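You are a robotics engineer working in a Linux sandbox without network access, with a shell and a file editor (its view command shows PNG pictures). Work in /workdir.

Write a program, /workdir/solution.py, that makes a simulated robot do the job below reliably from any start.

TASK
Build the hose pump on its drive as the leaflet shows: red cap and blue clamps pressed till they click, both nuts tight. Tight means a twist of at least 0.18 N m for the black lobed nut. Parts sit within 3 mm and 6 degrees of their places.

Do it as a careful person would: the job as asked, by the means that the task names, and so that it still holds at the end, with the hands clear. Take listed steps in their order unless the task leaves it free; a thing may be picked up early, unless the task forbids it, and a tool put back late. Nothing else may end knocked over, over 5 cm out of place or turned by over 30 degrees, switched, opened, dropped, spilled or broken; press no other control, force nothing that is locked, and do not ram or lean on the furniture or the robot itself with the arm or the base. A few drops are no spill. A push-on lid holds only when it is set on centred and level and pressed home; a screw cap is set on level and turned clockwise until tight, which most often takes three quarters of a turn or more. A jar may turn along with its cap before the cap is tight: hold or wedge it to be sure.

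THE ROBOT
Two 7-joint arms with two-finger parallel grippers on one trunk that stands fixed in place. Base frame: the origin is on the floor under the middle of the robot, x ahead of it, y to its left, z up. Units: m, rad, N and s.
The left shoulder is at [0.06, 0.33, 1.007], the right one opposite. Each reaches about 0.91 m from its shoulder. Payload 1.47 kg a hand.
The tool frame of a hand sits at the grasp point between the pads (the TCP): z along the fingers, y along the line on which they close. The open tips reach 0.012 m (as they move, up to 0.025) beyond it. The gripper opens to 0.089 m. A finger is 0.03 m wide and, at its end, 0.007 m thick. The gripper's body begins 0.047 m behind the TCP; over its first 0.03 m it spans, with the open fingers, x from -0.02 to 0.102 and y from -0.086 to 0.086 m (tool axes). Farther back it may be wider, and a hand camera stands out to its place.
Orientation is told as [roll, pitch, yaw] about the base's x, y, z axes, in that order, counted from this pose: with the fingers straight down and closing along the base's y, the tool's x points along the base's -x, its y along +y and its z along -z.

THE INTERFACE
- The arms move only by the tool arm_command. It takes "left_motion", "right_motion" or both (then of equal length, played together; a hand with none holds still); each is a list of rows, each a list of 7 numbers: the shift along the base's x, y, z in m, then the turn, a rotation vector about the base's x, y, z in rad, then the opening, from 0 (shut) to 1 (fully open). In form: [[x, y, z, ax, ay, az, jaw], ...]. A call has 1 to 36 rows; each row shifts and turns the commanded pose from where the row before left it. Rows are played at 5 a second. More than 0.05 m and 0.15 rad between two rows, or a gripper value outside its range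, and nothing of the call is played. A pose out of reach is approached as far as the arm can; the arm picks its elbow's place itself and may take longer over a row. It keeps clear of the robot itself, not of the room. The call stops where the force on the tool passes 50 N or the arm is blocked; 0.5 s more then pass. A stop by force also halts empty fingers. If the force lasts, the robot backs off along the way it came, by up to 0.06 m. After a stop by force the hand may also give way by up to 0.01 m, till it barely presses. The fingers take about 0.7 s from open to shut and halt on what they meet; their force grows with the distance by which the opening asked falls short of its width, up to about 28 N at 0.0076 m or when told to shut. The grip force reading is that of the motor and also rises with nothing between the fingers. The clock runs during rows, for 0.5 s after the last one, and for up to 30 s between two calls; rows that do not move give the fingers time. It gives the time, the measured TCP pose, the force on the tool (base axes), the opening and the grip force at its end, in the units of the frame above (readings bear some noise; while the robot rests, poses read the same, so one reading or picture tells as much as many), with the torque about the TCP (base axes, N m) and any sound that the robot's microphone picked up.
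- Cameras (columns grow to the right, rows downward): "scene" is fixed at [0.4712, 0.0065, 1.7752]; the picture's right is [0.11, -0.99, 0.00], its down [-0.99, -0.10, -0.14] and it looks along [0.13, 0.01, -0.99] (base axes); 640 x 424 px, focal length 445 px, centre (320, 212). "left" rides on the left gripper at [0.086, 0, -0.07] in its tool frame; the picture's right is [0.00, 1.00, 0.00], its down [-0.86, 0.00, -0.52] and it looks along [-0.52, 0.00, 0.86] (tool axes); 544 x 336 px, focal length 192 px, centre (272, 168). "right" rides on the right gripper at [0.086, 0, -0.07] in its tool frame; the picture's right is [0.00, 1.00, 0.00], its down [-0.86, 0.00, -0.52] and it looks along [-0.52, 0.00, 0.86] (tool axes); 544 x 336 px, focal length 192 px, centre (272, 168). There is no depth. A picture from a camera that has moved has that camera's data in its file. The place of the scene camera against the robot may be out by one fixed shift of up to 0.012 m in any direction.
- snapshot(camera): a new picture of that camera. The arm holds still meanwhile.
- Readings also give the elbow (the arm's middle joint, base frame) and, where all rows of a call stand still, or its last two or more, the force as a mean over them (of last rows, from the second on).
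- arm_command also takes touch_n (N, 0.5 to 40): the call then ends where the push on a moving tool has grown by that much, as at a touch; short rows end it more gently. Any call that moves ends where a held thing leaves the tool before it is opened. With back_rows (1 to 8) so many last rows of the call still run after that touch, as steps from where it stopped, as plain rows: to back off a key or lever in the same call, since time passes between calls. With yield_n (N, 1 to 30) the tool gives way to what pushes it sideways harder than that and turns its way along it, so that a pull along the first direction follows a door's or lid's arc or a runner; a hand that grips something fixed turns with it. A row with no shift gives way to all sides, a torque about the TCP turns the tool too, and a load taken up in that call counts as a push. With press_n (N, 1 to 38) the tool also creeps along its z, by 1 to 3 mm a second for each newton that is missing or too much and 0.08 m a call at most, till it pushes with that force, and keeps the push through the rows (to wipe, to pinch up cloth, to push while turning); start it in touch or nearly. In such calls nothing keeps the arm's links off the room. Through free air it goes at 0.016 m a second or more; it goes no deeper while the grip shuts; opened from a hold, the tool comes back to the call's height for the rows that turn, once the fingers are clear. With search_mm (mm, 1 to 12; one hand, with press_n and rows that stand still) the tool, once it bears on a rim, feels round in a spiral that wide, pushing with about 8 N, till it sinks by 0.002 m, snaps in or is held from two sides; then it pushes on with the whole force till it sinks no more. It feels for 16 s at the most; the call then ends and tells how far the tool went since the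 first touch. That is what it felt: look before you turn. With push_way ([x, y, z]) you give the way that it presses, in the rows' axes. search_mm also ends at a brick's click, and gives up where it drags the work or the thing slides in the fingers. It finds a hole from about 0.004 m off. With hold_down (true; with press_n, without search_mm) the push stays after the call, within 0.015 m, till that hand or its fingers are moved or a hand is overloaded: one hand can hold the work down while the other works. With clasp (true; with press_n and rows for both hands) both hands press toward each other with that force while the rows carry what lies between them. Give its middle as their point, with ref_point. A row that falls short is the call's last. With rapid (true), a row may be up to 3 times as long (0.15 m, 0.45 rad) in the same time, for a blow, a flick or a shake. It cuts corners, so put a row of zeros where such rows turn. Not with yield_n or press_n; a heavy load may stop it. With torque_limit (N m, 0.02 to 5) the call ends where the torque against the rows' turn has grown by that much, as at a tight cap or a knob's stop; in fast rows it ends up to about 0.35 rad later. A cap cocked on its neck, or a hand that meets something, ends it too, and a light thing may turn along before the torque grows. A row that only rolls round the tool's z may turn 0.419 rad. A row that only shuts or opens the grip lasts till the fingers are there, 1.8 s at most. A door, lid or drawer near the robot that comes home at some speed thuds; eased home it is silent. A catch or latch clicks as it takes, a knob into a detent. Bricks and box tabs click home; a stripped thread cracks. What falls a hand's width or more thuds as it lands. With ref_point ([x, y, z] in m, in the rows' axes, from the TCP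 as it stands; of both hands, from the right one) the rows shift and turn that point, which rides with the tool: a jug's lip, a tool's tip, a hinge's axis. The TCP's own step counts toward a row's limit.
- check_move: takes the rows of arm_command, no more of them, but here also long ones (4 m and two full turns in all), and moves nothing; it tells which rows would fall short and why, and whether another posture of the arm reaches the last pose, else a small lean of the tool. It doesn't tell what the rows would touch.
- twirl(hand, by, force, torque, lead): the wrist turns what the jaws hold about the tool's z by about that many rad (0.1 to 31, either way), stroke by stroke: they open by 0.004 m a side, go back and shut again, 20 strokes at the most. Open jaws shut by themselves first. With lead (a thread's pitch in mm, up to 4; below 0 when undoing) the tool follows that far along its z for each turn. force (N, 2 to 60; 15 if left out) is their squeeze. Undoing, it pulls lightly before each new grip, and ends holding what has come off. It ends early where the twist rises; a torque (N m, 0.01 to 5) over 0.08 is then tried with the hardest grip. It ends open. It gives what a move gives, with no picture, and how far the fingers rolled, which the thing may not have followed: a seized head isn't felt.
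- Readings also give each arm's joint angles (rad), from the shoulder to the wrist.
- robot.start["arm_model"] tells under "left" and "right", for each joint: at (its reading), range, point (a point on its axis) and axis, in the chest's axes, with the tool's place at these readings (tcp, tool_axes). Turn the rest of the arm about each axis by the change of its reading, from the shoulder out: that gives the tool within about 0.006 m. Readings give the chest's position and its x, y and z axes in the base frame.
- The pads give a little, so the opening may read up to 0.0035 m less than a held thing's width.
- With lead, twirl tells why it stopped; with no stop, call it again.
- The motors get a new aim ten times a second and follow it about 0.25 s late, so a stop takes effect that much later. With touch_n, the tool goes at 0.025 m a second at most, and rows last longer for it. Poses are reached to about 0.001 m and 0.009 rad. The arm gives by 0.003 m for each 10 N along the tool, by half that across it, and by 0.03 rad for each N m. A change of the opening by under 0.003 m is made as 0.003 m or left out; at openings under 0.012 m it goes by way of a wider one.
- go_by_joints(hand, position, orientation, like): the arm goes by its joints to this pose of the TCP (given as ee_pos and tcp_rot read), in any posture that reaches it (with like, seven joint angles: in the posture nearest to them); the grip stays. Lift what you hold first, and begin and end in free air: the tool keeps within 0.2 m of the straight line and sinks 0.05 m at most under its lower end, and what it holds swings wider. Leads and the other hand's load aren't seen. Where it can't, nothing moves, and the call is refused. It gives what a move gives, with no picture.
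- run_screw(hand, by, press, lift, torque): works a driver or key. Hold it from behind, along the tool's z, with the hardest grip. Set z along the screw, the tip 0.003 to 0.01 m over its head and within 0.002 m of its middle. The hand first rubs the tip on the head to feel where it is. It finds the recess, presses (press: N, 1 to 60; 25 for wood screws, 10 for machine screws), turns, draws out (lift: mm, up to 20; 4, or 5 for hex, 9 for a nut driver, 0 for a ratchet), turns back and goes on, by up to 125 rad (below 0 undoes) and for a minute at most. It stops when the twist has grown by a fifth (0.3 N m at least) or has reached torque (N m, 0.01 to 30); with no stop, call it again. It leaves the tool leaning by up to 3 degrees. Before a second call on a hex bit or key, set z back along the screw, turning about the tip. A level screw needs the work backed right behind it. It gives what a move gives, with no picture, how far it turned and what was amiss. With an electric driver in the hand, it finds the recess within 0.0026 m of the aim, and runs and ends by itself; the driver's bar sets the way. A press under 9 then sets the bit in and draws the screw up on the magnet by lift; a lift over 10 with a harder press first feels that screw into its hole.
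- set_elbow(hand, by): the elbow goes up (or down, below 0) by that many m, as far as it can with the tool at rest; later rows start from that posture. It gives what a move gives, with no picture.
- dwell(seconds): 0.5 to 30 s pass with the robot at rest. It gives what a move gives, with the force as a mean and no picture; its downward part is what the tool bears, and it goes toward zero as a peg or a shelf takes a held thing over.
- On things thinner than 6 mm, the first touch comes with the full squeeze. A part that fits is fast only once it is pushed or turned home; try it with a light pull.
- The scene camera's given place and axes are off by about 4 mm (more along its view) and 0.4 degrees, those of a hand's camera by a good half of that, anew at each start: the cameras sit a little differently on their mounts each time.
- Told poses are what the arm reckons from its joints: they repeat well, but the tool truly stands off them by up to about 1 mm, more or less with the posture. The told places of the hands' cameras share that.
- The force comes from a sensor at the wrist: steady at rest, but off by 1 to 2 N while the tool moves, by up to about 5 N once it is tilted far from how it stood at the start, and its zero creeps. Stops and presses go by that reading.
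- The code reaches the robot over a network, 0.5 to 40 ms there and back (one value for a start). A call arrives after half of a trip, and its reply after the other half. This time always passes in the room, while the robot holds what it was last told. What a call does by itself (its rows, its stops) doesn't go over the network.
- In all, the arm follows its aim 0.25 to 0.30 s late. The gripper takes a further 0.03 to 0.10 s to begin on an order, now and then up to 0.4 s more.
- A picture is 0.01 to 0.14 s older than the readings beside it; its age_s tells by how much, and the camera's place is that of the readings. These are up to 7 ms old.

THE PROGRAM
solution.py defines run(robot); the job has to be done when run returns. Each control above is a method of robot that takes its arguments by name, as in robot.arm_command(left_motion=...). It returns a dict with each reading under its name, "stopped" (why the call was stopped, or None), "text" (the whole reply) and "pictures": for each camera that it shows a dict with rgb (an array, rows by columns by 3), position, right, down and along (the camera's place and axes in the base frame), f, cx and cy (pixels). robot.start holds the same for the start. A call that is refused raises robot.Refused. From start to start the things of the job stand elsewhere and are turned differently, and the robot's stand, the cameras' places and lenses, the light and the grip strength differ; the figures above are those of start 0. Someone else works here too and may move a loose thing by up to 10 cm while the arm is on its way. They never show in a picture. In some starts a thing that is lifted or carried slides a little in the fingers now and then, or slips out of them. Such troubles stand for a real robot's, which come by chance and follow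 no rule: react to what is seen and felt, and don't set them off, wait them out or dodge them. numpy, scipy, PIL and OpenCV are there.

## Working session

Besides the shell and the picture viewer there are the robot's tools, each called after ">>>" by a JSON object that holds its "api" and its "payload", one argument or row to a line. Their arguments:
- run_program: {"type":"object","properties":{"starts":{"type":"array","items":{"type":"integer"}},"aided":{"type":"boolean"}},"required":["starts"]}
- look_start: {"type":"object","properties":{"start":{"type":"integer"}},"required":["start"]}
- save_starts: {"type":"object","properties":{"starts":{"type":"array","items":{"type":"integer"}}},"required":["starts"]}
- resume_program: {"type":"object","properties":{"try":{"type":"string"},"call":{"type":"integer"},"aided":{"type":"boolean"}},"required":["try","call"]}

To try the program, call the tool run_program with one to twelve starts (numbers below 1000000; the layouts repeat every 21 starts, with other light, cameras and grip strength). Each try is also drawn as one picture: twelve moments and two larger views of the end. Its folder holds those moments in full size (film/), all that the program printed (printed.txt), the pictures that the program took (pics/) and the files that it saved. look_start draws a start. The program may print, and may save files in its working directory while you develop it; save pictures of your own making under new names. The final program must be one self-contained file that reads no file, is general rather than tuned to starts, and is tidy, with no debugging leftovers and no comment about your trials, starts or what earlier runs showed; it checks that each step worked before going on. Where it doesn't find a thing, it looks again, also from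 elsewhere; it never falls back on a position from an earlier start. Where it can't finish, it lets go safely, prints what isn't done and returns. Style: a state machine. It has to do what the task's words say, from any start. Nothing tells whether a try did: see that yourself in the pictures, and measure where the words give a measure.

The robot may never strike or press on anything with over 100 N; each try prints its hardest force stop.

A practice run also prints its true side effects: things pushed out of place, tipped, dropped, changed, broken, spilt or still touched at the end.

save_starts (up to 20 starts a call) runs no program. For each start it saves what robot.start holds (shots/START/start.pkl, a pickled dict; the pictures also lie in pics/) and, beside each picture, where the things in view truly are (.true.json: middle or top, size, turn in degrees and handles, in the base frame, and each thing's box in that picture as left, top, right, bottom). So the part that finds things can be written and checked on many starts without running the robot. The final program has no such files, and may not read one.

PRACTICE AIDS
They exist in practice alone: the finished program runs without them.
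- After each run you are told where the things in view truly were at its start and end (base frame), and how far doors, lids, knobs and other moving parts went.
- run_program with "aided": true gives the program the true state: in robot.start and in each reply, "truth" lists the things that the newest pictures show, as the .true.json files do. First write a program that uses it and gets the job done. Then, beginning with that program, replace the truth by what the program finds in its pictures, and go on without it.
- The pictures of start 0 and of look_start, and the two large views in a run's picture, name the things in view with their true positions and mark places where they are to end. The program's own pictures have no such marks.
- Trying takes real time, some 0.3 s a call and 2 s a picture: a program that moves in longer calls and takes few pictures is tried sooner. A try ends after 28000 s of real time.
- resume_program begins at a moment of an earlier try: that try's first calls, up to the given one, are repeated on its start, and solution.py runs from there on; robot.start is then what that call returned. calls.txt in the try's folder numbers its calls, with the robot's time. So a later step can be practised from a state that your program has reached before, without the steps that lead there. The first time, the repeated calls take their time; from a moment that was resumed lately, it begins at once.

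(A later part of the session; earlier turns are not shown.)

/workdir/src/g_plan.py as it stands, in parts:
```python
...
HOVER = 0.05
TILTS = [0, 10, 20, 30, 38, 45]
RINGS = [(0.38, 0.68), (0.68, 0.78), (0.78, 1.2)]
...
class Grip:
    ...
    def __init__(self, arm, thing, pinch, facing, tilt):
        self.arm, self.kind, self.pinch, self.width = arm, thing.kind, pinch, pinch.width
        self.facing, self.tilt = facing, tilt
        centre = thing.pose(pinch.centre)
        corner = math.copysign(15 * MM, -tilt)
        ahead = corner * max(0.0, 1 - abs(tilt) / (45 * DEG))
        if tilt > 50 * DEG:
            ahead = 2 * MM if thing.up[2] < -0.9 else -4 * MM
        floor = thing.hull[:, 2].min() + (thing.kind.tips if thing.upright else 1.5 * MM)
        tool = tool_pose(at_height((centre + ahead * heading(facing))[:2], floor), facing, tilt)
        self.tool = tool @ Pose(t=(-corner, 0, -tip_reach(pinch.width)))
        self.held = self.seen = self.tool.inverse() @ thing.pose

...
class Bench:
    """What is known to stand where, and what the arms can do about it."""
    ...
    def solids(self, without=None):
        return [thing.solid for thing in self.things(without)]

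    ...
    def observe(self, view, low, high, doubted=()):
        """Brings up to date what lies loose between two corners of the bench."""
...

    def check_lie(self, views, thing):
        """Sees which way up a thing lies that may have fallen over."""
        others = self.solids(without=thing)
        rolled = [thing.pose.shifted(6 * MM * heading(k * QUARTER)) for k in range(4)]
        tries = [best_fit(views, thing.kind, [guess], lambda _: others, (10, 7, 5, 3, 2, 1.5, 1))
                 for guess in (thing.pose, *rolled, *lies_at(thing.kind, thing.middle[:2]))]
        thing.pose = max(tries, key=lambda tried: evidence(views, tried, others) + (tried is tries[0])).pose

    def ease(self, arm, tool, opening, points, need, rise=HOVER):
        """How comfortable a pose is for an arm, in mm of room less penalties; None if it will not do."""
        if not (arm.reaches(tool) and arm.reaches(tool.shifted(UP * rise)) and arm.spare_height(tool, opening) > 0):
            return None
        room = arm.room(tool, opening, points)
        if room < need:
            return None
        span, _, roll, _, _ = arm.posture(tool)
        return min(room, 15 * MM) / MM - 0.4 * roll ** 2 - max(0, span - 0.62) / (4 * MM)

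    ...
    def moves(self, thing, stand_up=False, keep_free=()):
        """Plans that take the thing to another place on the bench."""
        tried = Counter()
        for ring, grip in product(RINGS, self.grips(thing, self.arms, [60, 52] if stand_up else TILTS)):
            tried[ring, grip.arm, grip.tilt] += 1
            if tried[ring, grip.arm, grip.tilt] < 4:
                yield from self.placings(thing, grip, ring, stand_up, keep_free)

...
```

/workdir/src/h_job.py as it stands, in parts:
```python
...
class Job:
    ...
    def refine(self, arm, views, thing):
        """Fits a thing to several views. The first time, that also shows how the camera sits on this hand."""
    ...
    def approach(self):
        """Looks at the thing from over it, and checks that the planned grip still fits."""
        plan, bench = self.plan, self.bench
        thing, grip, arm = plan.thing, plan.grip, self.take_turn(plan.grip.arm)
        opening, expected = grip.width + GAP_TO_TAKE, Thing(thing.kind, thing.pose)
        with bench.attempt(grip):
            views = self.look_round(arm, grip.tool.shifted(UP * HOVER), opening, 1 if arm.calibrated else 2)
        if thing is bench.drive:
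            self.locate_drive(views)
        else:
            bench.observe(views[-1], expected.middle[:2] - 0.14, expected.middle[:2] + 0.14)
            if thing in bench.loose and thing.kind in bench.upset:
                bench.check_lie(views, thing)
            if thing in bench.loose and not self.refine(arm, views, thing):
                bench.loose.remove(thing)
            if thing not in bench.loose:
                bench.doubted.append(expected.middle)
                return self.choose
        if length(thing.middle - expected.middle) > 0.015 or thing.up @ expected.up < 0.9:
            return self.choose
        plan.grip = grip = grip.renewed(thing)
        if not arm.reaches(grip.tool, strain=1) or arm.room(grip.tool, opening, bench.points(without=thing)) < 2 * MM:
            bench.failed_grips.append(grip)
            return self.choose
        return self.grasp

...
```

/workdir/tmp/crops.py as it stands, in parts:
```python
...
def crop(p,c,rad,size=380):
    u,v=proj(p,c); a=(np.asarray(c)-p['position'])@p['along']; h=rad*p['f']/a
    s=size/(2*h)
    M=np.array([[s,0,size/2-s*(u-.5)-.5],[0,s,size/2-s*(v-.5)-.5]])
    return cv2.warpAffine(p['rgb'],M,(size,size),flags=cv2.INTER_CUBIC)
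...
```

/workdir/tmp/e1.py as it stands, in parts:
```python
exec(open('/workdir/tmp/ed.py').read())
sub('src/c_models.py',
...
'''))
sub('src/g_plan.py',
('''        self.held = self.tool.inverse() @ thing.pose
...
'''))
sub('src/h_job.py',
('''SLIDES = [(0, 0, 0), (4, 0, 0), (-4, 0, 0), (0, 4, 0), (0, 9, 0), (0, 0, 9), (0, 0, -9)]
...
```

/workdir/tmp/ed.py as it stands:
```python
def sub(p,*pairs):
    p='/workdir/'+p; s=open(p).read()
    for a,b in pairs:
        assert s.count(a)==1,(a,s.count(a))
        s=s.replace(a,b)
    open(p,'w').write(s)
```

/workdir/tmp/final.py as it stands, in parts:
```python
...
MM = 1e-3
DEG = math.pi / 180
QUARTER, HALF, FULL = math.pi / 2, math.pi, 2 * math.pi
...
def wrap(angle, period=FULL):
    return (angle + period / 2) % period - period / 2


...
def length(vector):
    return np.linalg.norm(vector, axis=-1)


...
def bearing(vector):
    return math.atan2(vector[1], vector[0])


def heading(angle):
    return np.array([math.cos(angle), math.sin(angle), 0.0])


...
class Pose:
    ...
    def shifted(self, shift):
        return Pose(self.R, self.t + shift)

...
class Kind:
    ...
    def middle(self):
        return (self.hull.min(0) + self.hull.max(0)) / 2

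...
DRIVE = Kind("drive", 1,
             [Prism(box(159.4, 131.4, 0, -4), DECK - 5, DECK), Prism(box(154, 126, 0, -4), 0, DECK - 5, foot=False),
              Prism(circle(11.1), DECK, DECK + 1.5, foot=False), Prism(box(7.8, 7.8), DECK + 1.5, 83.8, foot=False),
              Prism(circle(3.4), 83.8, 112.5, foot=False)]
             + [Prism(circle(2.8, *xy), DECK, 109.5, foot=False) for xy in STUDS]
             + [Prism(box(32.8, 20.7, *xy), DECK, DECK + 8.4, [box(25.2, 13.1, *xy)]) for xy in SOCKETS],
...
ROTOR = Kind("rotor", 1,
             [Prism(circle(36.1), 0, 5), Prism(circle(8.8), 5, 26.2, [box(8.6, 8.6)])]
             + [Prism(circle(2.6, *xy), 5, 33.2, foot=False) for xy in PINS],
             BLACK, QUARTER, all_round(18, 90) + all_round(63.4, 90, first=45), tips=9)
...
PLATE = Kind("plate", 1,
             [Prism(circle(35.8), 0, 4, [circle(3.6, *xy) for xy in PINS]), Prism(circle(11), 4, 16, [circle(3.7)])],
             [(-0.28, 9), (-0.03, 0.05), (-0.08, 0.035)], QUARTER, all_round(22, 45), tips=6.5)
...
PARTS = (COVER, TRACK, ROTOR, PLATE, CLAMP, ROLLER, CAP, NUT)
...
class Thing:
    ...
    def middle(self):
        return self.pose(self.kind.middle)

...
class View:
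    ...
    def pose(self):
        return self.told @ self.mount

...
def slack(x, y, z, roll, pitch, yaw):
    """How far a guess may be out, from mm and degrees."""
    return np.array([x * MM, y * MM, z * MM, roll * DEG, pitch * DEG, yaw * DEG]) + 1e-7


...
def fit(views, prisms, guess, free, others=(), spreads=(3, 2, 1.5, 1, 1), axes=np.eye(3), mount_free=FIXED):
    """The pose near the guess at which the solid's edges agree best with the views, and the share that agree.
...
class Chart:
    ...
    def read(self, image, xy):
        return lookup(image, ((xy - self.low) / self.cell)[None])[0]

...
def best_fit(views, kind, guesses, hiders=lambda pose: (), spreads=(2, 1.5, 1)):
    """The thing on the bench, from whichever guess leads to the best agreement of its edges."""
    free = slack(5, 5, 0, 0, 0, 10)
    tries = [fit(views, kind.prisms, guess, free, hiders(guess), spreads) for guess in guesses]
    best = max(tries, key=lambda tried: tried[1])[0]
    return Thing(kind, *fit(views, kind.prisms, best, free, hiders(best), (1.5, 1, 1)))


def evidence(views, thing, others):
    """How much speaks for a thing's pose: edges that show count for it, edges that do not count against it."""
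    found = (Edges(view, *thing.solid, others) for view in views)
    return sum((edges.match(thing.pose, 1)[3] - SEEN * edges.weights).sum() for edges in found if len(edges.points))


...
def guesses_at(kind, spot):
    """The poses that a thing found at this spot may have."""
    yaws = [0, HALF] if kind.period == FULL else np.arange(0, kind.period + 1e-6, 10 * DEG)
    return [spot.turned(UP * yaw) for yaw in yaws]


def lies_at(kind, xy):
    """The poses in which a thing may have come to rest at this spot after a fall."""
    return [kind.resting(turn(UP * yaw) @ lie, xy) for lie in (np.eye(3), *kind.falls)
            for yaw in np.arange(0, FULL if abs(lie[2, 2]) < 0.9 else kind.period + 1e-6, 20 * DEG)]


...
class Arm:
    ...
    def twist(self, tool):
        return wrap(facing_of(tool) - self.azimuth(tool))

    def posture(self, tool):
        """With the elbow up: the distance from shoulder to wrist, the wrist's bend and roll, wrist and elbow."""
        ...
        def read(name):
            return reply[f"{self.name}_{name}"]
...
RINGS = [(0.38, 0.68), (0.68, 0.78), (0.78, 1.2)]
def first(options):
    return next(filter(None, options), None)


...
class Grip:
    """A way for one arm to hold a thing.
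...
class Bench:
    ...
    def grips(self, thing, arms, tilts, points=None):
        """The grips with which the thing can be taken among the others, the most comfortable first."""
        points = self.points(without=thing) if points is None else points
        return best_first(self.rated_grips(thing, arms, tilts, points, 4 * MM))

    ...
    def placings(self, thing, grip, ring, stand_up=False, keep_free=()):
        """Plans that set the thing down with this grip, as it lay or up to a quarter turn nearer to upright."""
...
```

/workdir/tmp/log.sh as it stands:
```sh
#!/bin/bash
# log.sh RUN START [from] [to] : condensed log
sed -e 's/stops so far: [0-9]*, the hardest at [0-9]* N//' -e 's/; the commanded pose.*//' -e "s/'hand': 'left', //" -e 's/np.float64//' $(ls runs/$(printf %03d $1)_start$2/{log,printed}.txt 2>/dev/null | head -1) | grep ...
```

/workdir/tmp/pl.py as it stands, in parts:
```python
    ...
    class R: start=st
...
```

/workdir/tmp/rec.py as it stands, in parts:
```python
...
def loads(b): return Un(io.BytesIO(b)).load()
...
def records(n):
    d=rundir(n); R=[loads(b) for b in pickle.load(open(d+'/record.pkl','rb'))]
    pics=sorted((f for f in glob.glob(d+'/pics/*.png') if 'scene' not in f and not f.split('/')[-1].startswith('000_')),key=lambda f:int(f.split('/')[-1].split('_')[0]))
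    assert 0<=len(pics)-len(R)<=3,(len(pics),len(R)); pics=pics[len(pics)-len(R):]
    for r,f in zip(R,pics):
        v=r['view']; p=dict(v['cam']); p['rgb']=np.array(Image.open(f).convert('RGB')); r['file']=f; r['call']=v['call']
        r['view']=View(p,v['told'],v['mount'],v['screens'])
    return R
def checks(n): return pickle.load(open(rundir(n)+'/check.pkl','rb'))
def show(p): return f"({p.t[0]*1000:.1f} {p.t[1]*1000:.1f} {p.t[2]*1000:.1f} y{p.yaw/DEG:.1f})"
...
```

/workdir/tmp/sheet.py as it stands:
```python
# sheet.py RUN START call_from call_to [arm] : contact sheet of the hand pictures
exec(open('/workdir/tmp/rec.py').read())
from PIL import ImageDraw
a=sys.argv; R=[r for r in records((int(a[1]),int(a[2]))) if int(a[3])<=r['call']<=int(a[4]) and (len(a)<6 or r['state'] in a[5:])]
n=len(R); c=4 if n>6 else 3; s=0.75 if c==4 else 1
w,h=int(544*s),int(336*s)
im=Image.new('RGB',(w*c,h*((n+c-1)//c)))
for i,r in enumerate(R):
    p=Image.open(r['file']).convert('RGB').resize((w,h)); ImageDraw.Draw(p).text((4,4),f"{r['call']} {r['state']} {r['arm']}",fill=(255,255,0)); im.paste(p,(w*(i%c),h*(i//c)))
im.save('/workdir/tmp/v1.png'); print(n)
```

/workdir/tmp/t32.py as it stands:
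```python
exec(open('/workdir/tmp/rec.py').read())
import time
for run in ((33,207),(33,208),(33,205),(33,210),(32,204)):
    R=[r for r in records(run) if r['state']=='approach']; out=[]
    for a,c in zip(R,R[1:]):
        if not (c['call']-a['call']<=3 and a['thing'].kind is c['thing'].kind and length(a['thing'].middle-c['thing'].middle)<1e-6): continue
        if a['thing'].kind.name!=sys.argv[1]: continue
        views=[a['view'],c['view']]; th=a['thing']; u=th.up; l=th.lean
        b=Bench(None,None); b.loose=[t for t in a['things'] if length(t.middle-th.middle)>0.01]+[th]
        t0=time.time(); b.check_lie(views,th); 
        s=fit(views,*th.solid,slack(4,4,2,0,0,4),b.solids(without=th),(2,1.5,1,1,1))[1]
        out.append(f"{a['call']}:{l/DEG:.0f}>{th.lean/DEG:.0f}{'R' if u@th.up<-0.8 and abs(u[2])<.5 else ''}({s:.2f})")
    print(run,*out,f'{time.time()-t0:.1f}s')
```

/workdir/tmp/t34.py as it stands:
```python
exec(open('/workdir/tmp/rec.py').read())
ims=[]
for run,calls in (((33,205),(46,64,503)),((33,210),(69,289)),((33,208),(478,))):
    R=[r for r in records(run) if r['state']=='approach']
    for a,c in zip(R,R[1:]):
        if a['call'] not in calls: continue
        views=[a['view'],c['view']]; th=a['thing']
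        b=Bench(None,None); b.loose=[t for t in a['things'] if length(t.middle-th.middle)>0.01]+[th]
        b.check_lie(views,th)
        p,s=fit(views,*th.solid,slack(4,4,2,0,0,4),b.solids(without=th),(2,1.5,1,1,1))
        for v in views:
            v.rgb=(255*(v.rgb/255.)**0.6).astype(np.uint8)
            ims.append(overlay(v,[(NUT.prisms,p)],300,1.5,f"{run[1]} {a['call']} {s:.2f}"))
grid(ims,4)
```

```bash
cd /workdir; tmp/log.sh 34 220 113 375 | grep -E 'rotor|off seat|Setback|approach|seated|truth|noted|insert|leave' | cut -c1-170 | head -90; python tmp/sheet.py 34 220 142 152
```

```text
#52 call 168 t=337 approach plate (602.9 583.7 740.6 y26.1) left tilt 0 twist 1 -> seat
      noted [ 0.19  0.08 -1.3 ] [ 0.15 -0.61  0.09] elbow short 16 
      rotor [[0.42 0.18 0.  ] [0.   0.   2.58]]
#55 call 185 t=365 insert 
      off seat [[ 0.06 -0.44  8.4 ] [ 0.03 -0.13 -0.15]]
      off seat [[-1.14  0.16  7.9 ] [ 0.01 -1.98 -1.07]]
      off seat [[-0.24 -0.44  8.  ] [ 0.01 -1.98 -1.07]]
Setback: the plate did not go into its seat.
#65 call 202 t=410 approach plate (605.7 586.6 740.6 y24.8) left tilt 0 twist -0 -> seat
      noted [ 0.05  0.1  -1.24] [ 0.29 -0.38 -1.1 ] elbow short 48 
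Setback: the part slipped out of the fingers.
#74 call 219 t=449 approach plate (605.6 583.1 740.0 y30.8) left tilt 0 twist 6 -> seat
      noted [-0.05  0.09 -1.72] [0.1  0.19 0.05] elbow short 34 
      rotor [[ 0.45 -0.    0.  ] [0.   0.   2.68]]
#77 call 236 t=478 insert 
      off seat [[ 0.65 -0.08  7.96] [-0.06  0.28  0.02]]
      off seat [[-0.55  0.22  7.56] [-0.19 -1.09 -0.38]]
      off seat [[0.25 0.22 7.56] [-0.19 -1.09 -0.38]]
Setback: the plate did not go into its seat.
#87 call 254 t=524 approach plate (603.5 580.2 740.9 y30.0) left tilt 0 twist 5 -> seat
      noted [ 0.2   0.05 -0.77] [ 0.41 -1.08 -0.06] elbow short 33 
      rotor [[0.31 0.04 0.  ] [0.  0.  2.6]]
#90 call 271 t=553 insert 
      off seat [[0.48 0.09 8.86] [ 0.27 -0.03  0.11]]
      off seat [[ 0.78 -0.11  8.46] [0.38 0.6  0.04]]
      off seat [[ 0.78 -0.11  8.36] [0.38 0.6  0.04]]
Setback: the plate did not go into its seat.
#100 call 289 t=598 approach plate (601.7 575.7 740.5 y21.6) left tilt 0 twist -3 -> seat
      noted [-0.22  0.11 -1.45] [ 0.24 -0.33 -0.36] elbow short 31 
      rotor [[0.25 0.15 0.  ] [0.   0.   3.45]]
#103 call 306 t=629 insert 
      off seat [[ 0.61 -0.34  8.12] [-0.05 -0.07 -0.06]]
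      off seat [[-0.09  0.26  7.92] [-0.48 -1.44 -0.23]]
      off seat [[0.11 0.06 7.82] [-0.48 -1.44 -0.23]]
Setback: the plate did not go into its seat.
#113 call 324 t=674 approach plate (604.9 576.7 740.5 y25.8) left tilt 0 twist 1 -> seat
      noted [-0.06  0.17 -1.15] [ 0.56 -0.24  0.82] elbow short 37 
      rotor [[0.05 0.17 0.  ] [0.   0.   2.92]]
#116 call 341 t=703 insert 
      off seat [[ 0.07 -0.14  8.4 ] [-0.04 -0.1   0.07]]
      off seat [[ 1.57 -0.14  8.  ] [0.09 0.84 0.63]]
      off seat [[ 1.47 -0.14  8.  ] [0.09 0.84 0.63]]
Setback: the plate did not go into its seat.
#126 call 359 t=749 approach plate (604.8 575.8 740.6 y23.1) left tilt 0 twist -1 -> seat
      noted [ 0.06  0.11 -1.22] [ 0.27 -0.53 -0.67] elbow short 33 
      rotor [[0.27 0.15 0.  ] [0.   0.   1.82]]
#129 call 376 t=780 insert 
      off seat [[ 0.55 -0.22  8.27] [ 0.06  0.04 -0.19]]
      off seat [[-0.35 -0.32  7.67] [ 0.29 -1.57  0.32]]
      off seat [[ 0.15 -0.52  7.67] [ 0.31 -1.63  0.44]]
Setback: the plate did not go into its seat.
#139 call 394 t=828 approach plate (602.1 575.6 740.4 y20.5) left tilt 0 twist -4 -> seat
      noted [ 0.2   0.24 -1.4 ] [ 0.31 -0.21 -0.47] elbow short 33 
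      rotor [[ 0.34 -0.06  0.  ] [0.   0.   0.47]]
#142 call 411 t=858 insert 
      off seat [[ 0.46 -0.03  8.22] [-0.25  0.26  0.16]]
      off seat [[-0.24  0.67  7.92] [-0.72 -1.04  0.34]]
      off seat [[0.16 0.17 7.92] [-0.72 -1.04  0.34]]
Setback: the plate did not go into its seat.
#152 call 429 t=904 approach plate (603.2 578.3 740.6 y37.5) left tilt 0 twist 13 -> seat
#154 call 433 t=913 approach plate (671.7 566.0 740.0 y58.4) left tilt 0 twist -8 -> seat
      noted [ 0.04  0.16 -1.62] [ 0.09  0.18 -0.05] elbow short 36 
      rotor [[ 0.18 -0.24  0.  ] [ 0.    0.   -0.72]]
#157 call 450 t=939 insert 
      off seat [[ 0.08 -0.85 24.8 ] [-0.04  0.14 -0.01]]
      off seat [[-0.72 -0.55 -1.1 ] [-0.33 -1.6  -1.32]]
      seated True [[-0.77  0.03  1.  ] [-0.09 -0.51  5.11]] 0.61 height -1.2 TRUE[ 0.3 -0.3  0. ] tilt 0
#158 call 455 t=955 leave 
#160 call 456 t=960 approach cap (547.0 -74.0 740.0 y4.9) left tilt 0 twist -0 -> seat
      noted [-1.58 -0.21 -0.09] [-0.17  1.73 -0.11] elbow short 53 
#163 call 473 t=983 insert 
      off seat [[ 0.07 -0.28  1.5 ] [ 0.11 -0.4  -0.22]]
#165 call 481 t=1000 leave 
#167 call 482 t=1005 approach clamp (461.1 90.5 740.0 y-89.0) left tilt 0 twist 32 -> (490.0 30.0 739.8 y-120.0)
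      noted [-1.11  0.33 -0.08] [-0.06  0.33 -0.49] elbow short 28 
#171 call 496 t=1026 approach clamp (490.2 29.6 739.8 y-120.0) right tilt 52 twist 111 -> (484.8 33.0 758.5 y60.0)
Setback: it found no way there; nothing moved.
#178 call 505 t=1047 approach clamp (491.3 27.3 739.8 y-118.8) right tilt 52 twist 113 -> (484.8 33.0 758.5 y60.0)
5
```

View /workdir/tmp/v1.png

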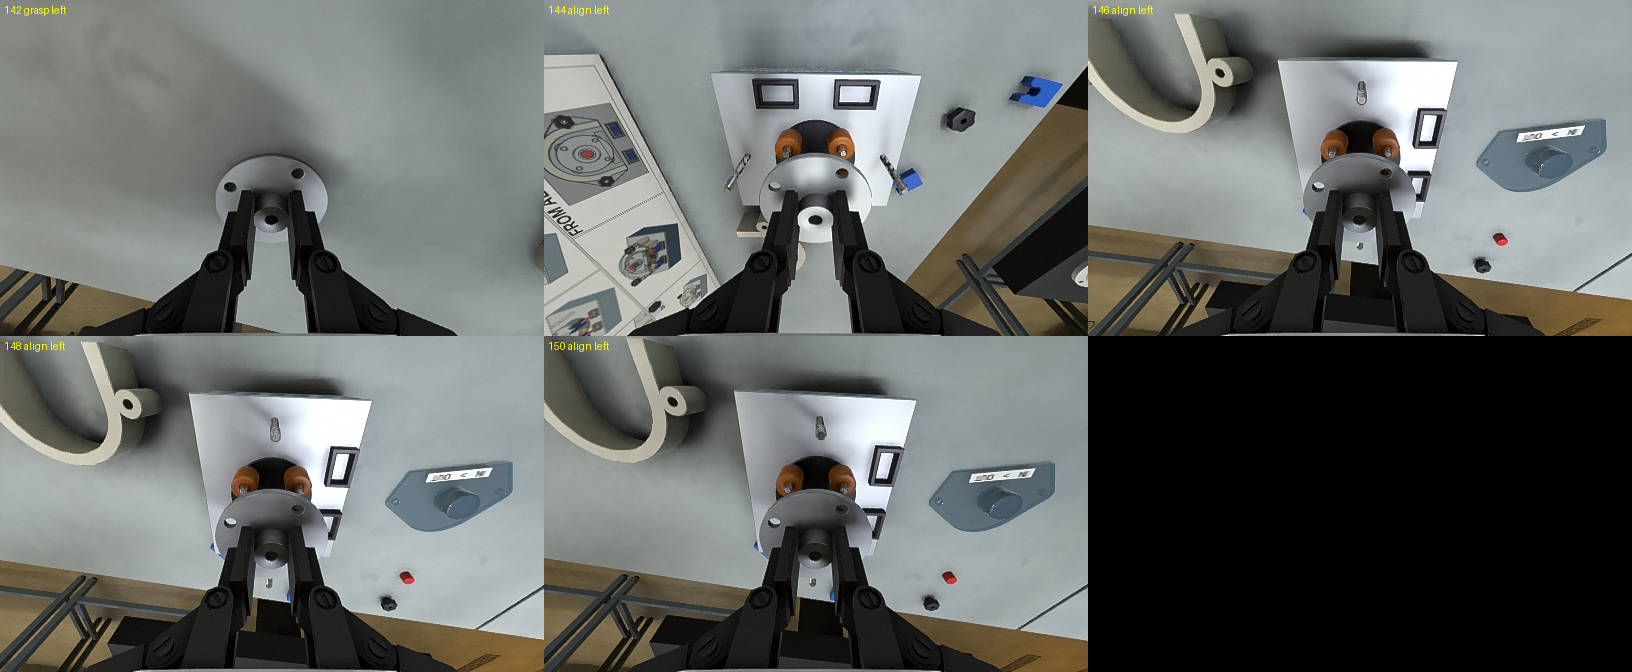

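```bash
cd /workdir; cat > tmp/q.py <<'E'
exec(open('/workdir/tmp/ed.py').read())
import re
s=open('src/g_plan.py').read()
a=s.index('    def check_lie('); b=s.index('    def ease(')
s=s[:a]+'''    def check_pose(self, views, thing):
        """Sees how a thing is turned, and which way up it lies if it may have fallen over."""
        kind, others = thing.kind, self.solids(without=thing)
        tries = [best_fit(views, kind, [guess], lambda _: others) for guess in guesses_at(kind, thing.pose)]
        if kind in self.upset:
            rolled = [thing.pose.shifted(6 * MM * heading(k * QUARTER)) for k in range(4)]
            tries += [best_fit(views, kind, [guess], lambda _: others, (10, 7, 5, 3, 2, 1.5, 1))
                      for guess in rolled + lies_at(kind, thing.middle[:2])]
        thing.pose = max(tries, key=lambda tried: evidence(views, tried, others) + (tried is tries[0])).pose

'''+s[b:]
open('src/g_plan.py','w').write(s)
sub('src/h_job.py',('''            if thing in bench.loose and thing.kind in bench.upset:
                bench.check_lie(views, thing)
''','''            if thing in bench.loose:
                bench.check_pose(views, thing)
'''))
for f in ('tmp/x2.py','tmp/t32.py','tmp/t34.py'):
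    t=open(f).read().replace('check_lie','check_pose').replace('b=Bench(None,None);','b=Bench(None,None); b.upset=set(PARTS);'); open(f,'w').write(t)
E
python tmp/q.py; ls runs/034_start220/ runs/034_start220/pics | head -20; tmp/log.sh 34 214 | grep -B14 -A14 "no way is found" | grep -v '^   \[' | cut -c1-170 | head -60
```

```text
runs/034_start220/:
calls.txt
check.pkl
film
film.png
log.txt
pics
printed.txt
record.pkl
solution.py

runs/034_start220/pics:
000_left.json
000_left.png
000_right.json
000_right.png
000_scene.json
000_scene.png
004_scene.json
004_scene.png
      hold  [0. 0. 0.] [0. 0. 0.] TRUE[-0.1  0.5 -0.7] tilt 0
      hold  [0. 0. 0.] [0. 0. 0.] TRUE[-0.5  0.9  0.3] tilt 0
      hold  [0. 0. 0.] [0. 0. 0.] TRUE[-0.6  0.8 -0.4] tilt 0
#106 call 391 t=711 insert 
      off seat [[ 0.13 -0.1   7.  ] [ 0.01 -0.11  0.18]]
#107 call 392 t=714 start_nut 
      caught True height 6.9 -> 6.9
#108 call 394 t=716 tighten 
#109 call 397 t=872 leave 
Setback: no way is found to fetch the nut.
#111 call 398 t=876 recover 
#112 call 399 t=877 survey 
#113 call 402 t=884 measure_drive 
#114 call 406 t=894 take_stock 
      observe missing ['nut']
#115 call 406 t=894 search 
      observe missing ['nut']
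      observe missing ['nut']
      observe missing ['nut']
      observe missing ['nut']
      observe missing ['nut']
      observe missing ['nut']
Setback: no way is found to fetch the nut.
#117 call 426 t=932 recover 
#118 call 427 t=934 survey 
#119 call 430 t=942 measure_drive 
#120 call 434 t=952 take_stock 
      observe missing ['nut']
#121 call 434 t=952 search 
      observe missing ['nut']
#123 call 440 t=965 approach nut (876.1 -88.2 740.0 y27.1) right tilt 45 twist -20 -> (639.8 -19.7 740.0 y120.0)
      refine (876.0 -89.3 740.0 y32.9) 0.30 TRUE[ 9.1 -5.  -0.2] tilt 0
#125 call 448 t=986 survey 
#126 call 450 t=994 measure_drive 
#127 call 454 t=1004 take_stock 
      observe missing ['nut']
#128 call 454 t=1004 search 
```

```bash
cd /workdir; tmp/log.sh 34 218 | grep -B22 -A26 "roller did not go" | cut -c1-190 | grep -vE 'survey|take_stock|search'; echo ....; tmp/log.sh 34 220 | grep -B4 -A8 -E "found no way there|right arm was stopped" | cut -c1-200| grep -vE 'survey|take_stock|search'
```

```text
   [41] 86s l 30 {'touch_n': 5} p=[658.4 249.2 833.8] F=[-1.5  0.6  3.5] Tz=0.00 w=17.9 
      off seat [[ 0.9  -0.02 -0.18] [0.2  0.26 0.03]]
      seated True [[0.29 0.1  0.4 ] [ 0.04  0.31 -0.08]] 0.58 height -0.2 TRUE[ 0.1 -0.2 -0.6] tilt 0
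#14 call 43 t=88 leave 
#16 call 44 t=93 approach roller (569.9 369.5 740.0 y-1.7) left tilt 0 twist 69 -> seat
      refine (569.1 370.7 740.0 y-3.9) 0.82 TRUE[-0.1  0.3  0.3] tilt 0
#17 call 48 t=99 grasp 
   [50] 103s l 11 {'touch_n': 6} p=[569.6 370.4 769. ] F=[0.  0.2 0. ] Tz=0.00 w=36.1 
      noted [ 0.01 -0.03 -0.99] [ 0.05 -0.02 -0.39] elbow short -0 
#18 call 52 t=104 align 
      hold  [0. 0. 0.] [0. 0. 0.] TRUE[-0.1 -0.3 -0.4] tilt 0
      hold  [0. 0. 0.] [0. 0. 0.] TRUE[ 0.3 -0.2 -0.8] tilt 0
      rotor [[ 0.25 -0.13  0.  ] [ 0.    0.   -0.09]]
      hold  [0. 0. 0.] [0. 0. 0.] TRUE[-0.2 -0.4 -0.5] tilt 0
#19 call 61 t=116 insert 
   [62] 119s l 21 {'touch_n': 5} p=[676.9 271.4 845. ] F=[0.3 0.6 0.6] Tz=0.01 w=18.6 TOUCH 15
      off seat [[ 0.78 -0.23 11.  ] [-0.06  0.41 -0.14]]
      off seat [[-1.42  1.77 10.8 ] [-0.36 -0.78 -0.88]]
   [64] 133s l 7 {'touch_n': 8} p=[675.  273.  844.5] F=[0.4 0.5 0.2] Tz=0.00 w=18.6 TOUCH 5
      off seat [[-1.12  1.37 10.5 ] [-0.41 -0.88 -0.88]]
#20 call 64 t=133 withdraw 
Setback: the roller did not go into its seat.
#21 call 65 t=136 recover 
      truth orange roller [0.674, 0.273, 0.886] 2
#22 call 66 t=138 set_down 
      hold SLID [-0.26  0.   10.77] [-0.15 -0.37  0.34] TRUE[-0.7 -0.4 10.3] tilt 2
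   [70] 148s l 16 {'touch_n': 3} p=[560.3 389.8 780.2] F=[0.2 0.7 0. ] Tz=0.00 w=18.6 TOUCH 15
#25 call 75 t=157 measure_drive 
#29 call 79 t=167 approach roller (560.2 390.2 740.1 y-14.8) left tilt 0 twist -22 -> seat
      refine (560.1 389.6 740.1 y-26.6) 0.80 TRUE[-0.   0.4  0.3] tilt 0
#30 call 83 t=177 grasp 
   [85] 183s l 11 {'touch_n': 6} p=[559.2 389.1 770. ] F=[ 0.2  0.4 -0.1] Tz=0.01 w=35.7 
      noted [-0.26  0.07 -0.91] [ 0.02  0.25 -0.06] elbow short 43 
#31 call 87 t=184 align 
      hold  [0. 0. 0.] [0. 0. 0.] TRUE[-0.4 -0.3 -0.7] tilt 0
      hold  [0. 0. 0.] [0. 0. 0.] TRUE[ 0.3 -0.4 -0.1] tilt 1
      rotor [[-0.02  0.27  0.  ] [0.   0.   4.28]]
      hold  [0. 0. 0.] [0. 0. 0.] TRUE[-0.3  0.2 -0.1] tilt 0
#32 call 96 t=195 insert 
   [97] 200s l 21 {'touch_n': 5} p=[674.2 272.6 835. ] F=[-0.1  1.7  3.3] Tz=0.00 w=20.1 
      off seat [[-0.15  0.35 -0.04] [ 0.26 -0.33  0.18]]
      seated True [[0.4  0.87 1.29] [-0.56  0.37  0.15]] 0.51 height -2.6 TRUE[0.4 0.4 0.3] tilt 0
#33 call 99 t=201 leave 
#35 call 100 t=206 approach roller (495.8 -77.9 740.0 y0.6) left tilt 0 twist -1 -> seat
      refine (496.3 -76.8 740.0 y-0.8) 0.79 TRUE[-0.3 -0.2  0.3] tilt 0
....
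#169 call 490 t=1016 set_down 
      hold  [0. 0. 0.] [0. 0. 0.] TRUE[ 0.3 -0.2 -0.1] tilt 90
   [494] 1023s l 16 {'touch_n': 3} p=[489.5  30.  769. ] F=[0.6 0.  0.3] Tz=0.00 w=23.9 TOUCH 13
#171 call 496 t=1026 approach clamp (490.2 29.6 739.8 y-120.0) right tilt 52 twist 111 -> (484.8 33.0 758.5 y60.0)
Setback: it found no way there; nothing moved.
#172 call 498 t=1032 recover 
#174 call 501 t=1037 measure_drive 
#178 call 505 t=1047 approach clamp (491.3 27.3 739.8 y-118.8) right tilt 52 twist 113 -> (484.8 33.0 758.5 y60.0)
   [510] 1070s r set_elbow {'hand': 'right', 'by': 0.025263547550085974} p=[503.9  20.4 915. ] F=[ 0.6 -1.8  2.4] Tz=-0.17 w=40.0 
      refine (490.7 30.1 739.8 y-120.9) 0.68 TRUE[-0.9  0.1  0.2] tilt 90
--
   [646] 1346s r 13 {} p=[636.6 -35.7 793.3] F=[-0.5  0.2  1.9] Tz=0.01 w=0.0 stopped in row 11 (right hand): the held thing left the tool
Setback: the part slipped out of the fingers.
#213 call 646 t=1346 recover 
   [647] 1346s r 10 {} p=[635.9 -35.9 815.4] F=[-0.1  0.5  0.3] Tz=0.01 w=0.0 stopped in row 3 (right hand): the held thing left the tool
Setback: the right arm was stopped: stopped in row 3 (right hand): the held thing left the tool
#214 call 647 t=1346 recover 
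#216 call 651 t=1355 measure_drive 
      drive (673.9 189.4 740.0 y12.0) 0.77 moved [[-1.27  8.78  0.  ] [ 0.   -0.    1.72]] TRUE[ 0.6 -0.9 -0.2] tilt 0
      observe new cover(654.5 -32.4 740.0 y116.8)0.58 missing []
#220 call 655 t=1365 approach cover (654.5 -32.4 740.0 y116.8) left tilt 0 twist -2 -> seat
```

```bash
cd /workdir; tmp/log.sh 34 214 | grep -E 'observe|approach nut|refine.*y3|Setback' | cut -c1-170 | head -40; ls runs/034_start214/pics/*scene.png; python - <<'E'
from PIL import Image
import glob
fs=sorted(glob.glob('/workdir/runs/034_start214/pics/*scene.png'),key=lambda f:int(f.split('/')[-1].split('_')[0]))
ims=[Image.open(f).convert('RGB') for f in (fs[1],fs[3])]
out=Image.new('RGB',(1600,560))
for i,im in enumerate(ims): out.paste(im.crop((220,0,460,168)).resize((800,560),Image.BICUBIC),(800*i,0))
out.save('/workdir/tmp/v1.png')
E
```

```text
#103 call 374 t=690 approach nut (609.3 -98.9 740.0 y21.4) left tilt 0 twist -1 -> seat
Setback: no way is found to fetch the nut.
      observe missing ['nut']
      observe missing ['nut']
      observe missing ['nut']
      observe missing ['nut']
      observe missing ['nut']
      observe missing ['nut']
      observe missing ['nut']
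Setback: no way is found to fetch the nut.
      observe missing ['nut']
      observe missing ['nut']
#123 call 440 t=965 approach nut (876.1 -88.2 740.0 y27.1) right tilt 45 twist -20 -> (639.8 -19.7 740.0 y120.0)
      refine (876.0 -89.3 740.0 y32.9) 0.30 TRUE[ 9.1 -5.  -0.2] tilt 0
      observe missing ['nut']
      observe missing ['nut']
#130 call 460 t=1017 approach nut (875.1 -88.2 740.0 y3.3) right tilt 45 twist 17 -> (640.2 -19.7 740.0 y60.0)
      observe missing ['nut']
#137 call 482 t=1072 approach nut (874.0 -88.5 740.0 y50.3) right tilt 45 twist 19 -> (639.9 -19.6 740.0 y105.0)
      observe missing ['nut']
      observe missing ['nut']
      observe missing ['nut']
      observe missing ['nut']
      observe missing ['nut']
      observe missing ['nut']
      observe missing ['nut']
#144 call 518 t=1154 approach nut (875.7 -98.3 740.0 y31.8) right tilt 45 twist 16 -> (640.0 -19.6 740.0 y90.0)
      observe missing ['nut']
      observe missing ['nut']
      observe missing ['nut']
      observe missing ['nut']
      observe missing ['nut']
      observe missing ['nut']
      observe missing ['nut']
#151 call 552 t=1224 approach nut (883.7 -93.7 740.0 y37.1) right tilt 45 twist 21 -> (640.0 -19.6 740.0 y90.0)
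      refine (885.2 -94.0 740.0 y36.0) 0.76 TRUE[-0.  -0.3 -0.2] tilt 0
#155 call 569 t=1253 approach nut (640.1 -19.2 740.0 y90.0) left tilt 0 twist 1 -> seat
runs/034_start214/pics/000_scene.png
runs/034_start214/pics/004_scene.png
runs/034_start214/pics/453_scene.png
runs/034_start214/pics/482_scene.png
runs/034_start214/pics/503_scene.png
runs/034_start214/pics/526_scene.png
runs/034_start214/pics/548_scene.png
runs/034_start214/pics/583_scene.png
```

View /workdir/tmp/v1.png

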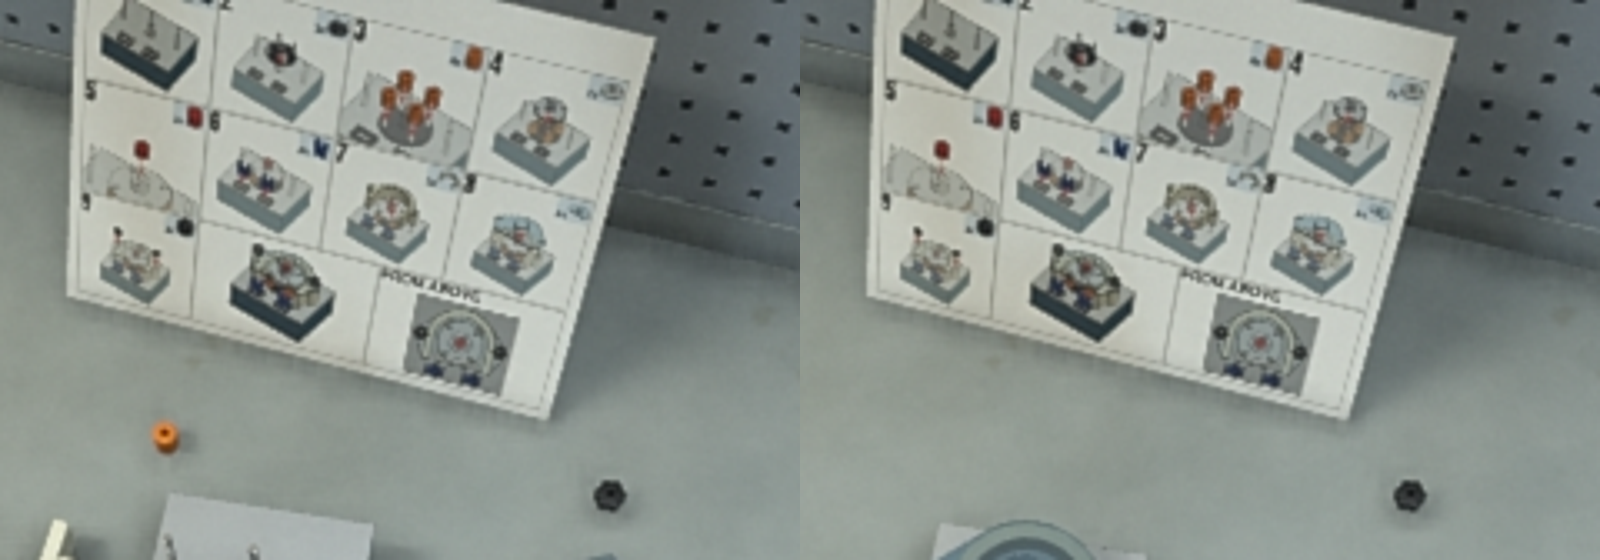

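```bash
cd /workdir; cat > tmp/t35.py <<'E'
exec(open('/workdir/tmp/rec.py').read())
C=checks((34,214)); n,name,b=C[110]; print(n,name)
job=loads(b); B=job.bench; th=[t for t in B.loose][0]; print(show(th.pose),th.kind.name, show(B.leaflet.pose))
for tilt in (38,45,52,60):
    g=B.grips(th,B.arms,[tilt]); print(tilt,len(g),[(round(x.arm.posture(x.tool)[0],3),round(x.arm.twist(x.tool)/DEG)) for x in g][:5])
    arm=job.right
    best=min(((arm.posture(Grip(arm,th,p,bearing(th.pose.R@p.axis)+s*QUARTER,tilt*DEG).tool)[0]) for p in th.kind.pinches for s in (-1,1)))
    print('   least span',round(best,4))
    for x in g[:2]: print('   plan',first(first(B.placings(th,x,r)) for r in RINGS) is not None)
E
python tmp/t35.py; sed -n 1,40p tmp/mc.py
```

```text
398 choose
(885.9 -94.3 740.0 y37.0) nut (947.4 181.2 740.0 y-0.6)
38 0 []
   least span 0.6476
45 0 []
   least span 0.6346
52 1 [(np.float64(0.631), -24)]
   least span 0.621
   plan True
60 1 [(np.float64(0.64), 37)]
   least span 0.619
   plan True
exec(open('/workdir/tmp/pl.py').read())
def jitter(B,rng):
    for t in B.loose+[B.drive]: t.pose=t.pose.shifted(np.r_[rng.normal(0,.003,2),0]).turned(UP*rng.normal(0,1.5*DEG))
    B.front=B.front.shifted(X*rng.normal(0,.005))
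def scatter(B,rng):
    B.drive.pose=B.drive.pose.shifted(np.r_[rng.uniform(0,.02),rng.normal(0,.03),0]).turned(UP*rng.uniform(0,FULL))
    placed=[B.drive,B.leaflet]
    for t in sorted(B.loose,key=lambda t:-t.kind.radius):
        tree=cKDTree(np.vstack([p.hull for p in placed])[:,:2])
        for _ in range(5000):
            xy=rng.uniform((.4,-.36),(.92,.52))
            if min(length(xy-a.shoulder[:2]) for a in B.arms)>.84: continue
            t.pose=t.kind.resting(turn(UP*rng.uniform(0,FULL)),xy)
            if B.front.inverse()(t.hull)[:,0].min()>.02 and tree.query(t.hull[:,:2])[0].min()>GAP and tree.query(xy)[0]>t.kind.radius*.7+GAP: break
        placed.append(t)
GAP=.025
def make(mode,k):
    rng=np.random.default_rng(k); B=bench_of(k%20); (jitter if mode=='j' else scatter)(B,rng); return B
if __name__=='__main__':
    mode=sys.argv[1]; bad=0; ks=range(int(sys.argv[2]),int(sys.argv[3]))
    for k in ks:
        r=simulate(make(mode,k))
        if 'FAIL' in r or 'LOOP' in r: bad+=1; print(mode,k,k%20,r[:260],flush=True)
    print(mode,'bad',bad,'of',len(ks))
```

```bash
cd /workdir; cat > tmp/q.py <<'E'
exec(open('/workdir/tmp/ed.py').read())
sub('src/g_plan.py',
('TILTS = [0, 10, 20, 30, 38, 45]','TILTS, STEEP_TILTS = [0, 10, 20, 30, 38, 45], [60, 52]'),
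('        if tilt > 50 * DEG:\n','        if tilt > 50 * DEG and not thing.upright:\n'),
('[60, 52] if stand_up else TILTS','STEEP_TILTS if stand_up else TILTS + STEEP_TILTS'))
sub('src/h_job.py',
('''            bench.observe(views[-1], expected.middle[:2] - 0.14, expected.middle[:2] + 0.14)
            if thing in bench.loose:
                bench.check_pose(views, thing)
            if thing in bench.loose and not self.refine(arm, views, thing):
                bench.loose.remove(thing)
            if thing not in bench.loose:
''','''            nearby = expected.middle[:2] - 0.14, expected.middle[:2] + 0.14
            bench.observe(views[-1], *nearby)
            if thing in bench.loose:
                bench.check_pose(views, thing)
                if not self.refine(arm, views, thing):
                    bench.loose.remove(thing)
                    bench.observe(views[-1], *nearby)
            if thing not in bench.loose:
'''))
E
python tmp/q.py; cat > tmp/t36.py <<'E'
exec(open('/workdir/tmp/rec.py').read())
TRUE={202:(53,93),203:(-176,92),213:(-40,-43),214:(16,-179),215:(88,-150),216:(-25,-172),217:(31,-180),218:(110,87),219:(-153,68),220:(-156,-47),221:(-159,-74),222:(-39,86)}
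for s,tr in TRUE.items():
    R=[r for r in records((34,s)) if r['state']=='approach']; out=[]; seen=set(); worst=0; tmax=0
    for a,c in zip(R,R[1:]):
        if not (c['call']-a['call']<=3 and a['thing'].kind is c['thing'].kind and length(a['thing'].middle-c['thing'].middle)<1e-6): continue
        views=[a['view'],c['view']]; th=a['thing']; k=th.kind
        if k is DRIVE: continue
        b=Bench(None,None); b.loose=[t for t in a['things'] if length(t.middle-th.middle)>0.001]+[th]; o=b.solids(without=th)
        th.pose=fit(views[-1:],*th.solid,slack(6,6,0,0,0,10),o,(5,3,2,1.5,1,1))[0]
        old,s0=fit(views,*th.solid,slack(4,4,2,0,0,4),o,(2,1.5,1,1,1))
        t0=time.time(); b.check_pose(views,th); tmax=max(tmax,time.time()-t0)
        new,s1=fit(views,*th.solid,slack(4,4,2,0,0,4),o,(2,1.5,1,1,1))
        if k in (ROTOR,PLATE) and k not in seen:
            t=tr[k is PLATE]*DEG; out.append(f"{k.name} {wrap(old.yaw-t,QUARTER)/DEG:.1f}({s0:.2f})>{wrap(new.yaw-t,QUARTER)/DEG:.1f}({s1:.2f})"); seen.add(k)
        elif length((old.t-new.t)[:2])>1*MM or (k.period and abs(wrap(old.yaw-new.yaw,k.period))>3*DEG): out.append(f"[{k.name} {a['call']} {length(old.t-new.t)*1000:.1f}mm {wrap(new.yaw-old.yaw,k.period or FULL)/DEG:.0f}deg {s0:.2f}>{s1:.2f}]")
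    print(s,*out,f'{tmax:.1f}s')
E
(python tmp/t36.py | cut -c1-330) & (timeout 500 python tmp/mc.py r 0 40; ) ; wait
```

```text
r 13 13 0 0.0 rotor:FAIL roller:FAIL roller:FAIL roller:FAIL roller:FAIL plate:FAIL cap:FAIL clamp:FAIL clamp:FAIL track:FAIL cover:FAIL nut:FAIL nut:FAIL
202 rotor 0.6(0.68)>0.6(0.68) [roller 237 2.4mm -3deg 0.38>0.74] plate 0.0(0.78)>0.0(0.78) [nut 546 0.3mm -5deg 0.22>0.23] 0.3s
203 rotor 0.3(0.71)>0.3(0.71) plate -0.4(0.83)>-0.4(0.83) 0.3s
213 rotor 0.5(0.63)>0.5(0.63) plate 0.3(0.80)>0.3(0.80) 0.3s
214 rotor -0.0(0.66)>0.0(0.66) plate -0.2(0.82)>-0.2(0.82) [nut 467 0.0mm 6deg 0.19>0.22] [nut 489 1.7mm -15deg 0.14>0.20] 0.3s
215 rotor 0.4(0.57)>0.3(0.57) plate -0.3(0.70)>-0.3(0.70) 0.3s
216 rotor -0.0(0.73)>-0.0(0.73) plate -0.6(0.84)>-0.6(0.84) [clamp 240 2.0mm -1deg 0.69>0.68] 0.3s
217 rotor 0.1(0.65)>0.1(0.65) plate 0.1(0.78)>0.1(0.78) 0.3s
218 rotor -0.2(0.73)>-0.2(0.73) plate 0.1(0.84)>0.1(0.84) 0.3s
219 rotor 0.1(0.69)>0.1(0.69) plate 0.0(0.84)>0.0(0.84) 0.3s
220 rotor 0.1(0.75)>0.2(0.75) plate -13.7(0.68)>0.0(0.84) [plate 170 0.1mm 13deg 0.67>0.84] [plate 204 0.2mm 8deg 0.66>0.84] [plate 221 0.1mm 14deg 0.68>0.84] [plate 256 0.0mm 13deg 0.67>0.83] [plate 291 0.1mm 14deg 0.69>0.85] [plate 326 0.1mm 23deg 0.65>0.84] [plate 361 0.2mm 21deg 0.67>0.84] [plate 396 0.2mm 29deg 0.68>0.85] [
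221 rotor 0.3(0.64)>0.3(0.64) plate 0.1(0.75)>0.1(0.75) 0.3s
222 rotor 0.1(0.73)>0.1(0.73) plate -0.2(0.84)>-0.2(0.84) 0.3s
r bad 1 of 40
```

```bash
cd /workdir; for s in 213 217 220; do tmp/log.sh 34 $s | grep -B6 -A9 "slipped out" | grep -E 'approach|left the tool|observe|align|set_down' | cut -c1-150; echo; done; for s in 202 215 221 218; do echo == $s; tmp/log.sh 34 $s | grep -B6 -A7 -E "Setback: the (fingers|left arm)" | grep -E 'approach|MISSED|Setback|observe|reach|TOUCH' | cut -c1-200; done
```

```text
#96 call 359 t=676 align 
   [360] 679s l 22 {} p=[631.8 123.1 902.8] F=[1.  0.1 0.4] Tz=0.00 w=0.0 stopped in row 12 (left hand): the held thing left the tool
      observe new cover(619.5 90.6 740.0 y-88.9)0.56 missing []
#103 call 368 t=698 approach cover (619.5 90.6 740.0 y-88.9) left tilt 0 twist -21 -> seat

#59 call 204 t=380 align 
   [205] 383s l 22 {} p=[630.9 287.3 848.6] F=[-0.2  0.   0. ] Tz=0.00 w=0.0 stopped in row 10 (left hand): the held thing left the tool
      observe new plate(631.0 315.4 740.0 y74.4)0.83 missing []
#66 call 212 t=399 approach plate (631.0 315.4 740.0 y74.4) left tilt 0 twist 31 -> seat

#67 call 210 t=427 align 
   [211] 429s l 29 {} p=[610.3 539.  792.4] F=[ 0.8 -0.1  0.1] Tz=0.00 w=0.0 stopped in row 6 (left hand): the held thing left the tool
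      observe new plate(605.6 583.1 740.0 y30.8)0.43 missing []
#74 call 219 t=449 approach plate (605.6 583.1 740.0 y30.8) left tilt 0 twist 6 -> seat
#212 call 645 t=1343 set_down 
   [646] 1346s r 13 {} p=[636.6 -35.7 793.3] F=[-0.5  0.2  1.9] Tz=0.01 w=0.0 stopped in row 11 (right hand): the held thing left the tool
   [647] 1346s r 10 {} p=[635.9 -35.9 815.4] F=[-0.1  0.5  0.3] Tz=0.01 w=0.0 stopped in row 3 (right hand): the held thing left the tool
Setback: the right arm was stopped: stopped in row 3 (right hand): the held thing left the tool
      observe new cover(654.5 -32.4 740.0 y116.8)0.58 missing []

== 202
   [21] 55s l 15 {'touch_n': 3} p=[590.  580.1 766.9] F=[-0.2 -0.1  0.5] Tz=-0.01 w=32.8 TOUCH 15
#9 call 23 t=58 approach roller (672.5 119.7 740.0 y-2.4) left tilt 0 twist 17 -> (570.0 -50.0 740.0 y-30.0)
      MISSED width 0.0 TRUE[-61.   12.9   0.4] tilt 0
Setback: the fingers missed the roller.
      observe lost roller(672.0 120.1 740.0 y-1.1) new roller(617.5 140.1 749.4 y-46.2)0.66 missing []
   [376] 729s l 11 {'touch_n': 3} p=[646.8 135.5 883.6] F=[-0.1  0.1  0.6] Tz=0.01 w=0.0 TOUCH 8
#114 call 380 t=739 approach clamp (589.4 581.5 739.8 y30.2) left tilt 52 twist -87 -> (600.0 574.0 758.5 y-180.0)
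Setback: the left arm was stopped: out of reach.
#121 call 389 t=765 approach clamp (589.4 581.5 739.8 y30.2) left tilt 52 twist -87 -> (590.0 574.0 758.5 y-180.0)
== 215
#5 call 9 t=24 approach nut (566.5 -1.8 740.0 y15.6) right tilt 10 twist -17 -> (530.3 -59.8 740.0 y30.0)
      MISSED width 0.0 TRUE[-71.7 -44.4  -0.2] tilt 0
Setback: the fingers missed the nut.
      observe lost nut(566.7 -0.8 740.0 y18.3) new nut(494.8 -45.3 740.0 y17.7)0.67 missing []
#13 call 30 t=80 approach drive (678.0 54.0 740.0 y-93.3) left tilt 0 twist 21 -> (658.0 74.0 740.0 y-93.3)
== 221
   [180] 323s r 15 {'touch_n': 3} p=[ 540.2 -110.   766.2] F=[-0.4  0.   0.6] Tz=-0.01 w=16.7 TOUCH 14
#55 call 182 t=326 approach cap (540.8 -109.7 740.3 y15.0) left tilt 0 twist -3 -> seat
      MISSED width 0.0 TRUE[ 46.6 -53.3   0.4] tilt 0
Setback: the fingers missed the cap.
      observe lost cap(541.4 -109.7 740.3 y23.1) new cap(588.3 -163.5 740.3 y-1.5)0.74 missing []
#63 call 201 t=370 approach cap (588.3 -163.5 740.3 y-1.5) right tilt 0 twist -4 -> (540.0 -110.0 740.3 y15.0)
== 218
   [135] 274s r 11 {'touch_n': 6} p=[546.8 236.9 805.2] F=[-1.6 -0.1  0.9] Tz=0.07 w=36.1 TOUCH 6
Setback: the fingers met something at the roller.
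#49 call 143 t=298 approach roller (554.2 233.6 740.0 y-9.7) right tilt 38 twist -44 -> (500.0 190.0 740.0 y75.0)
```

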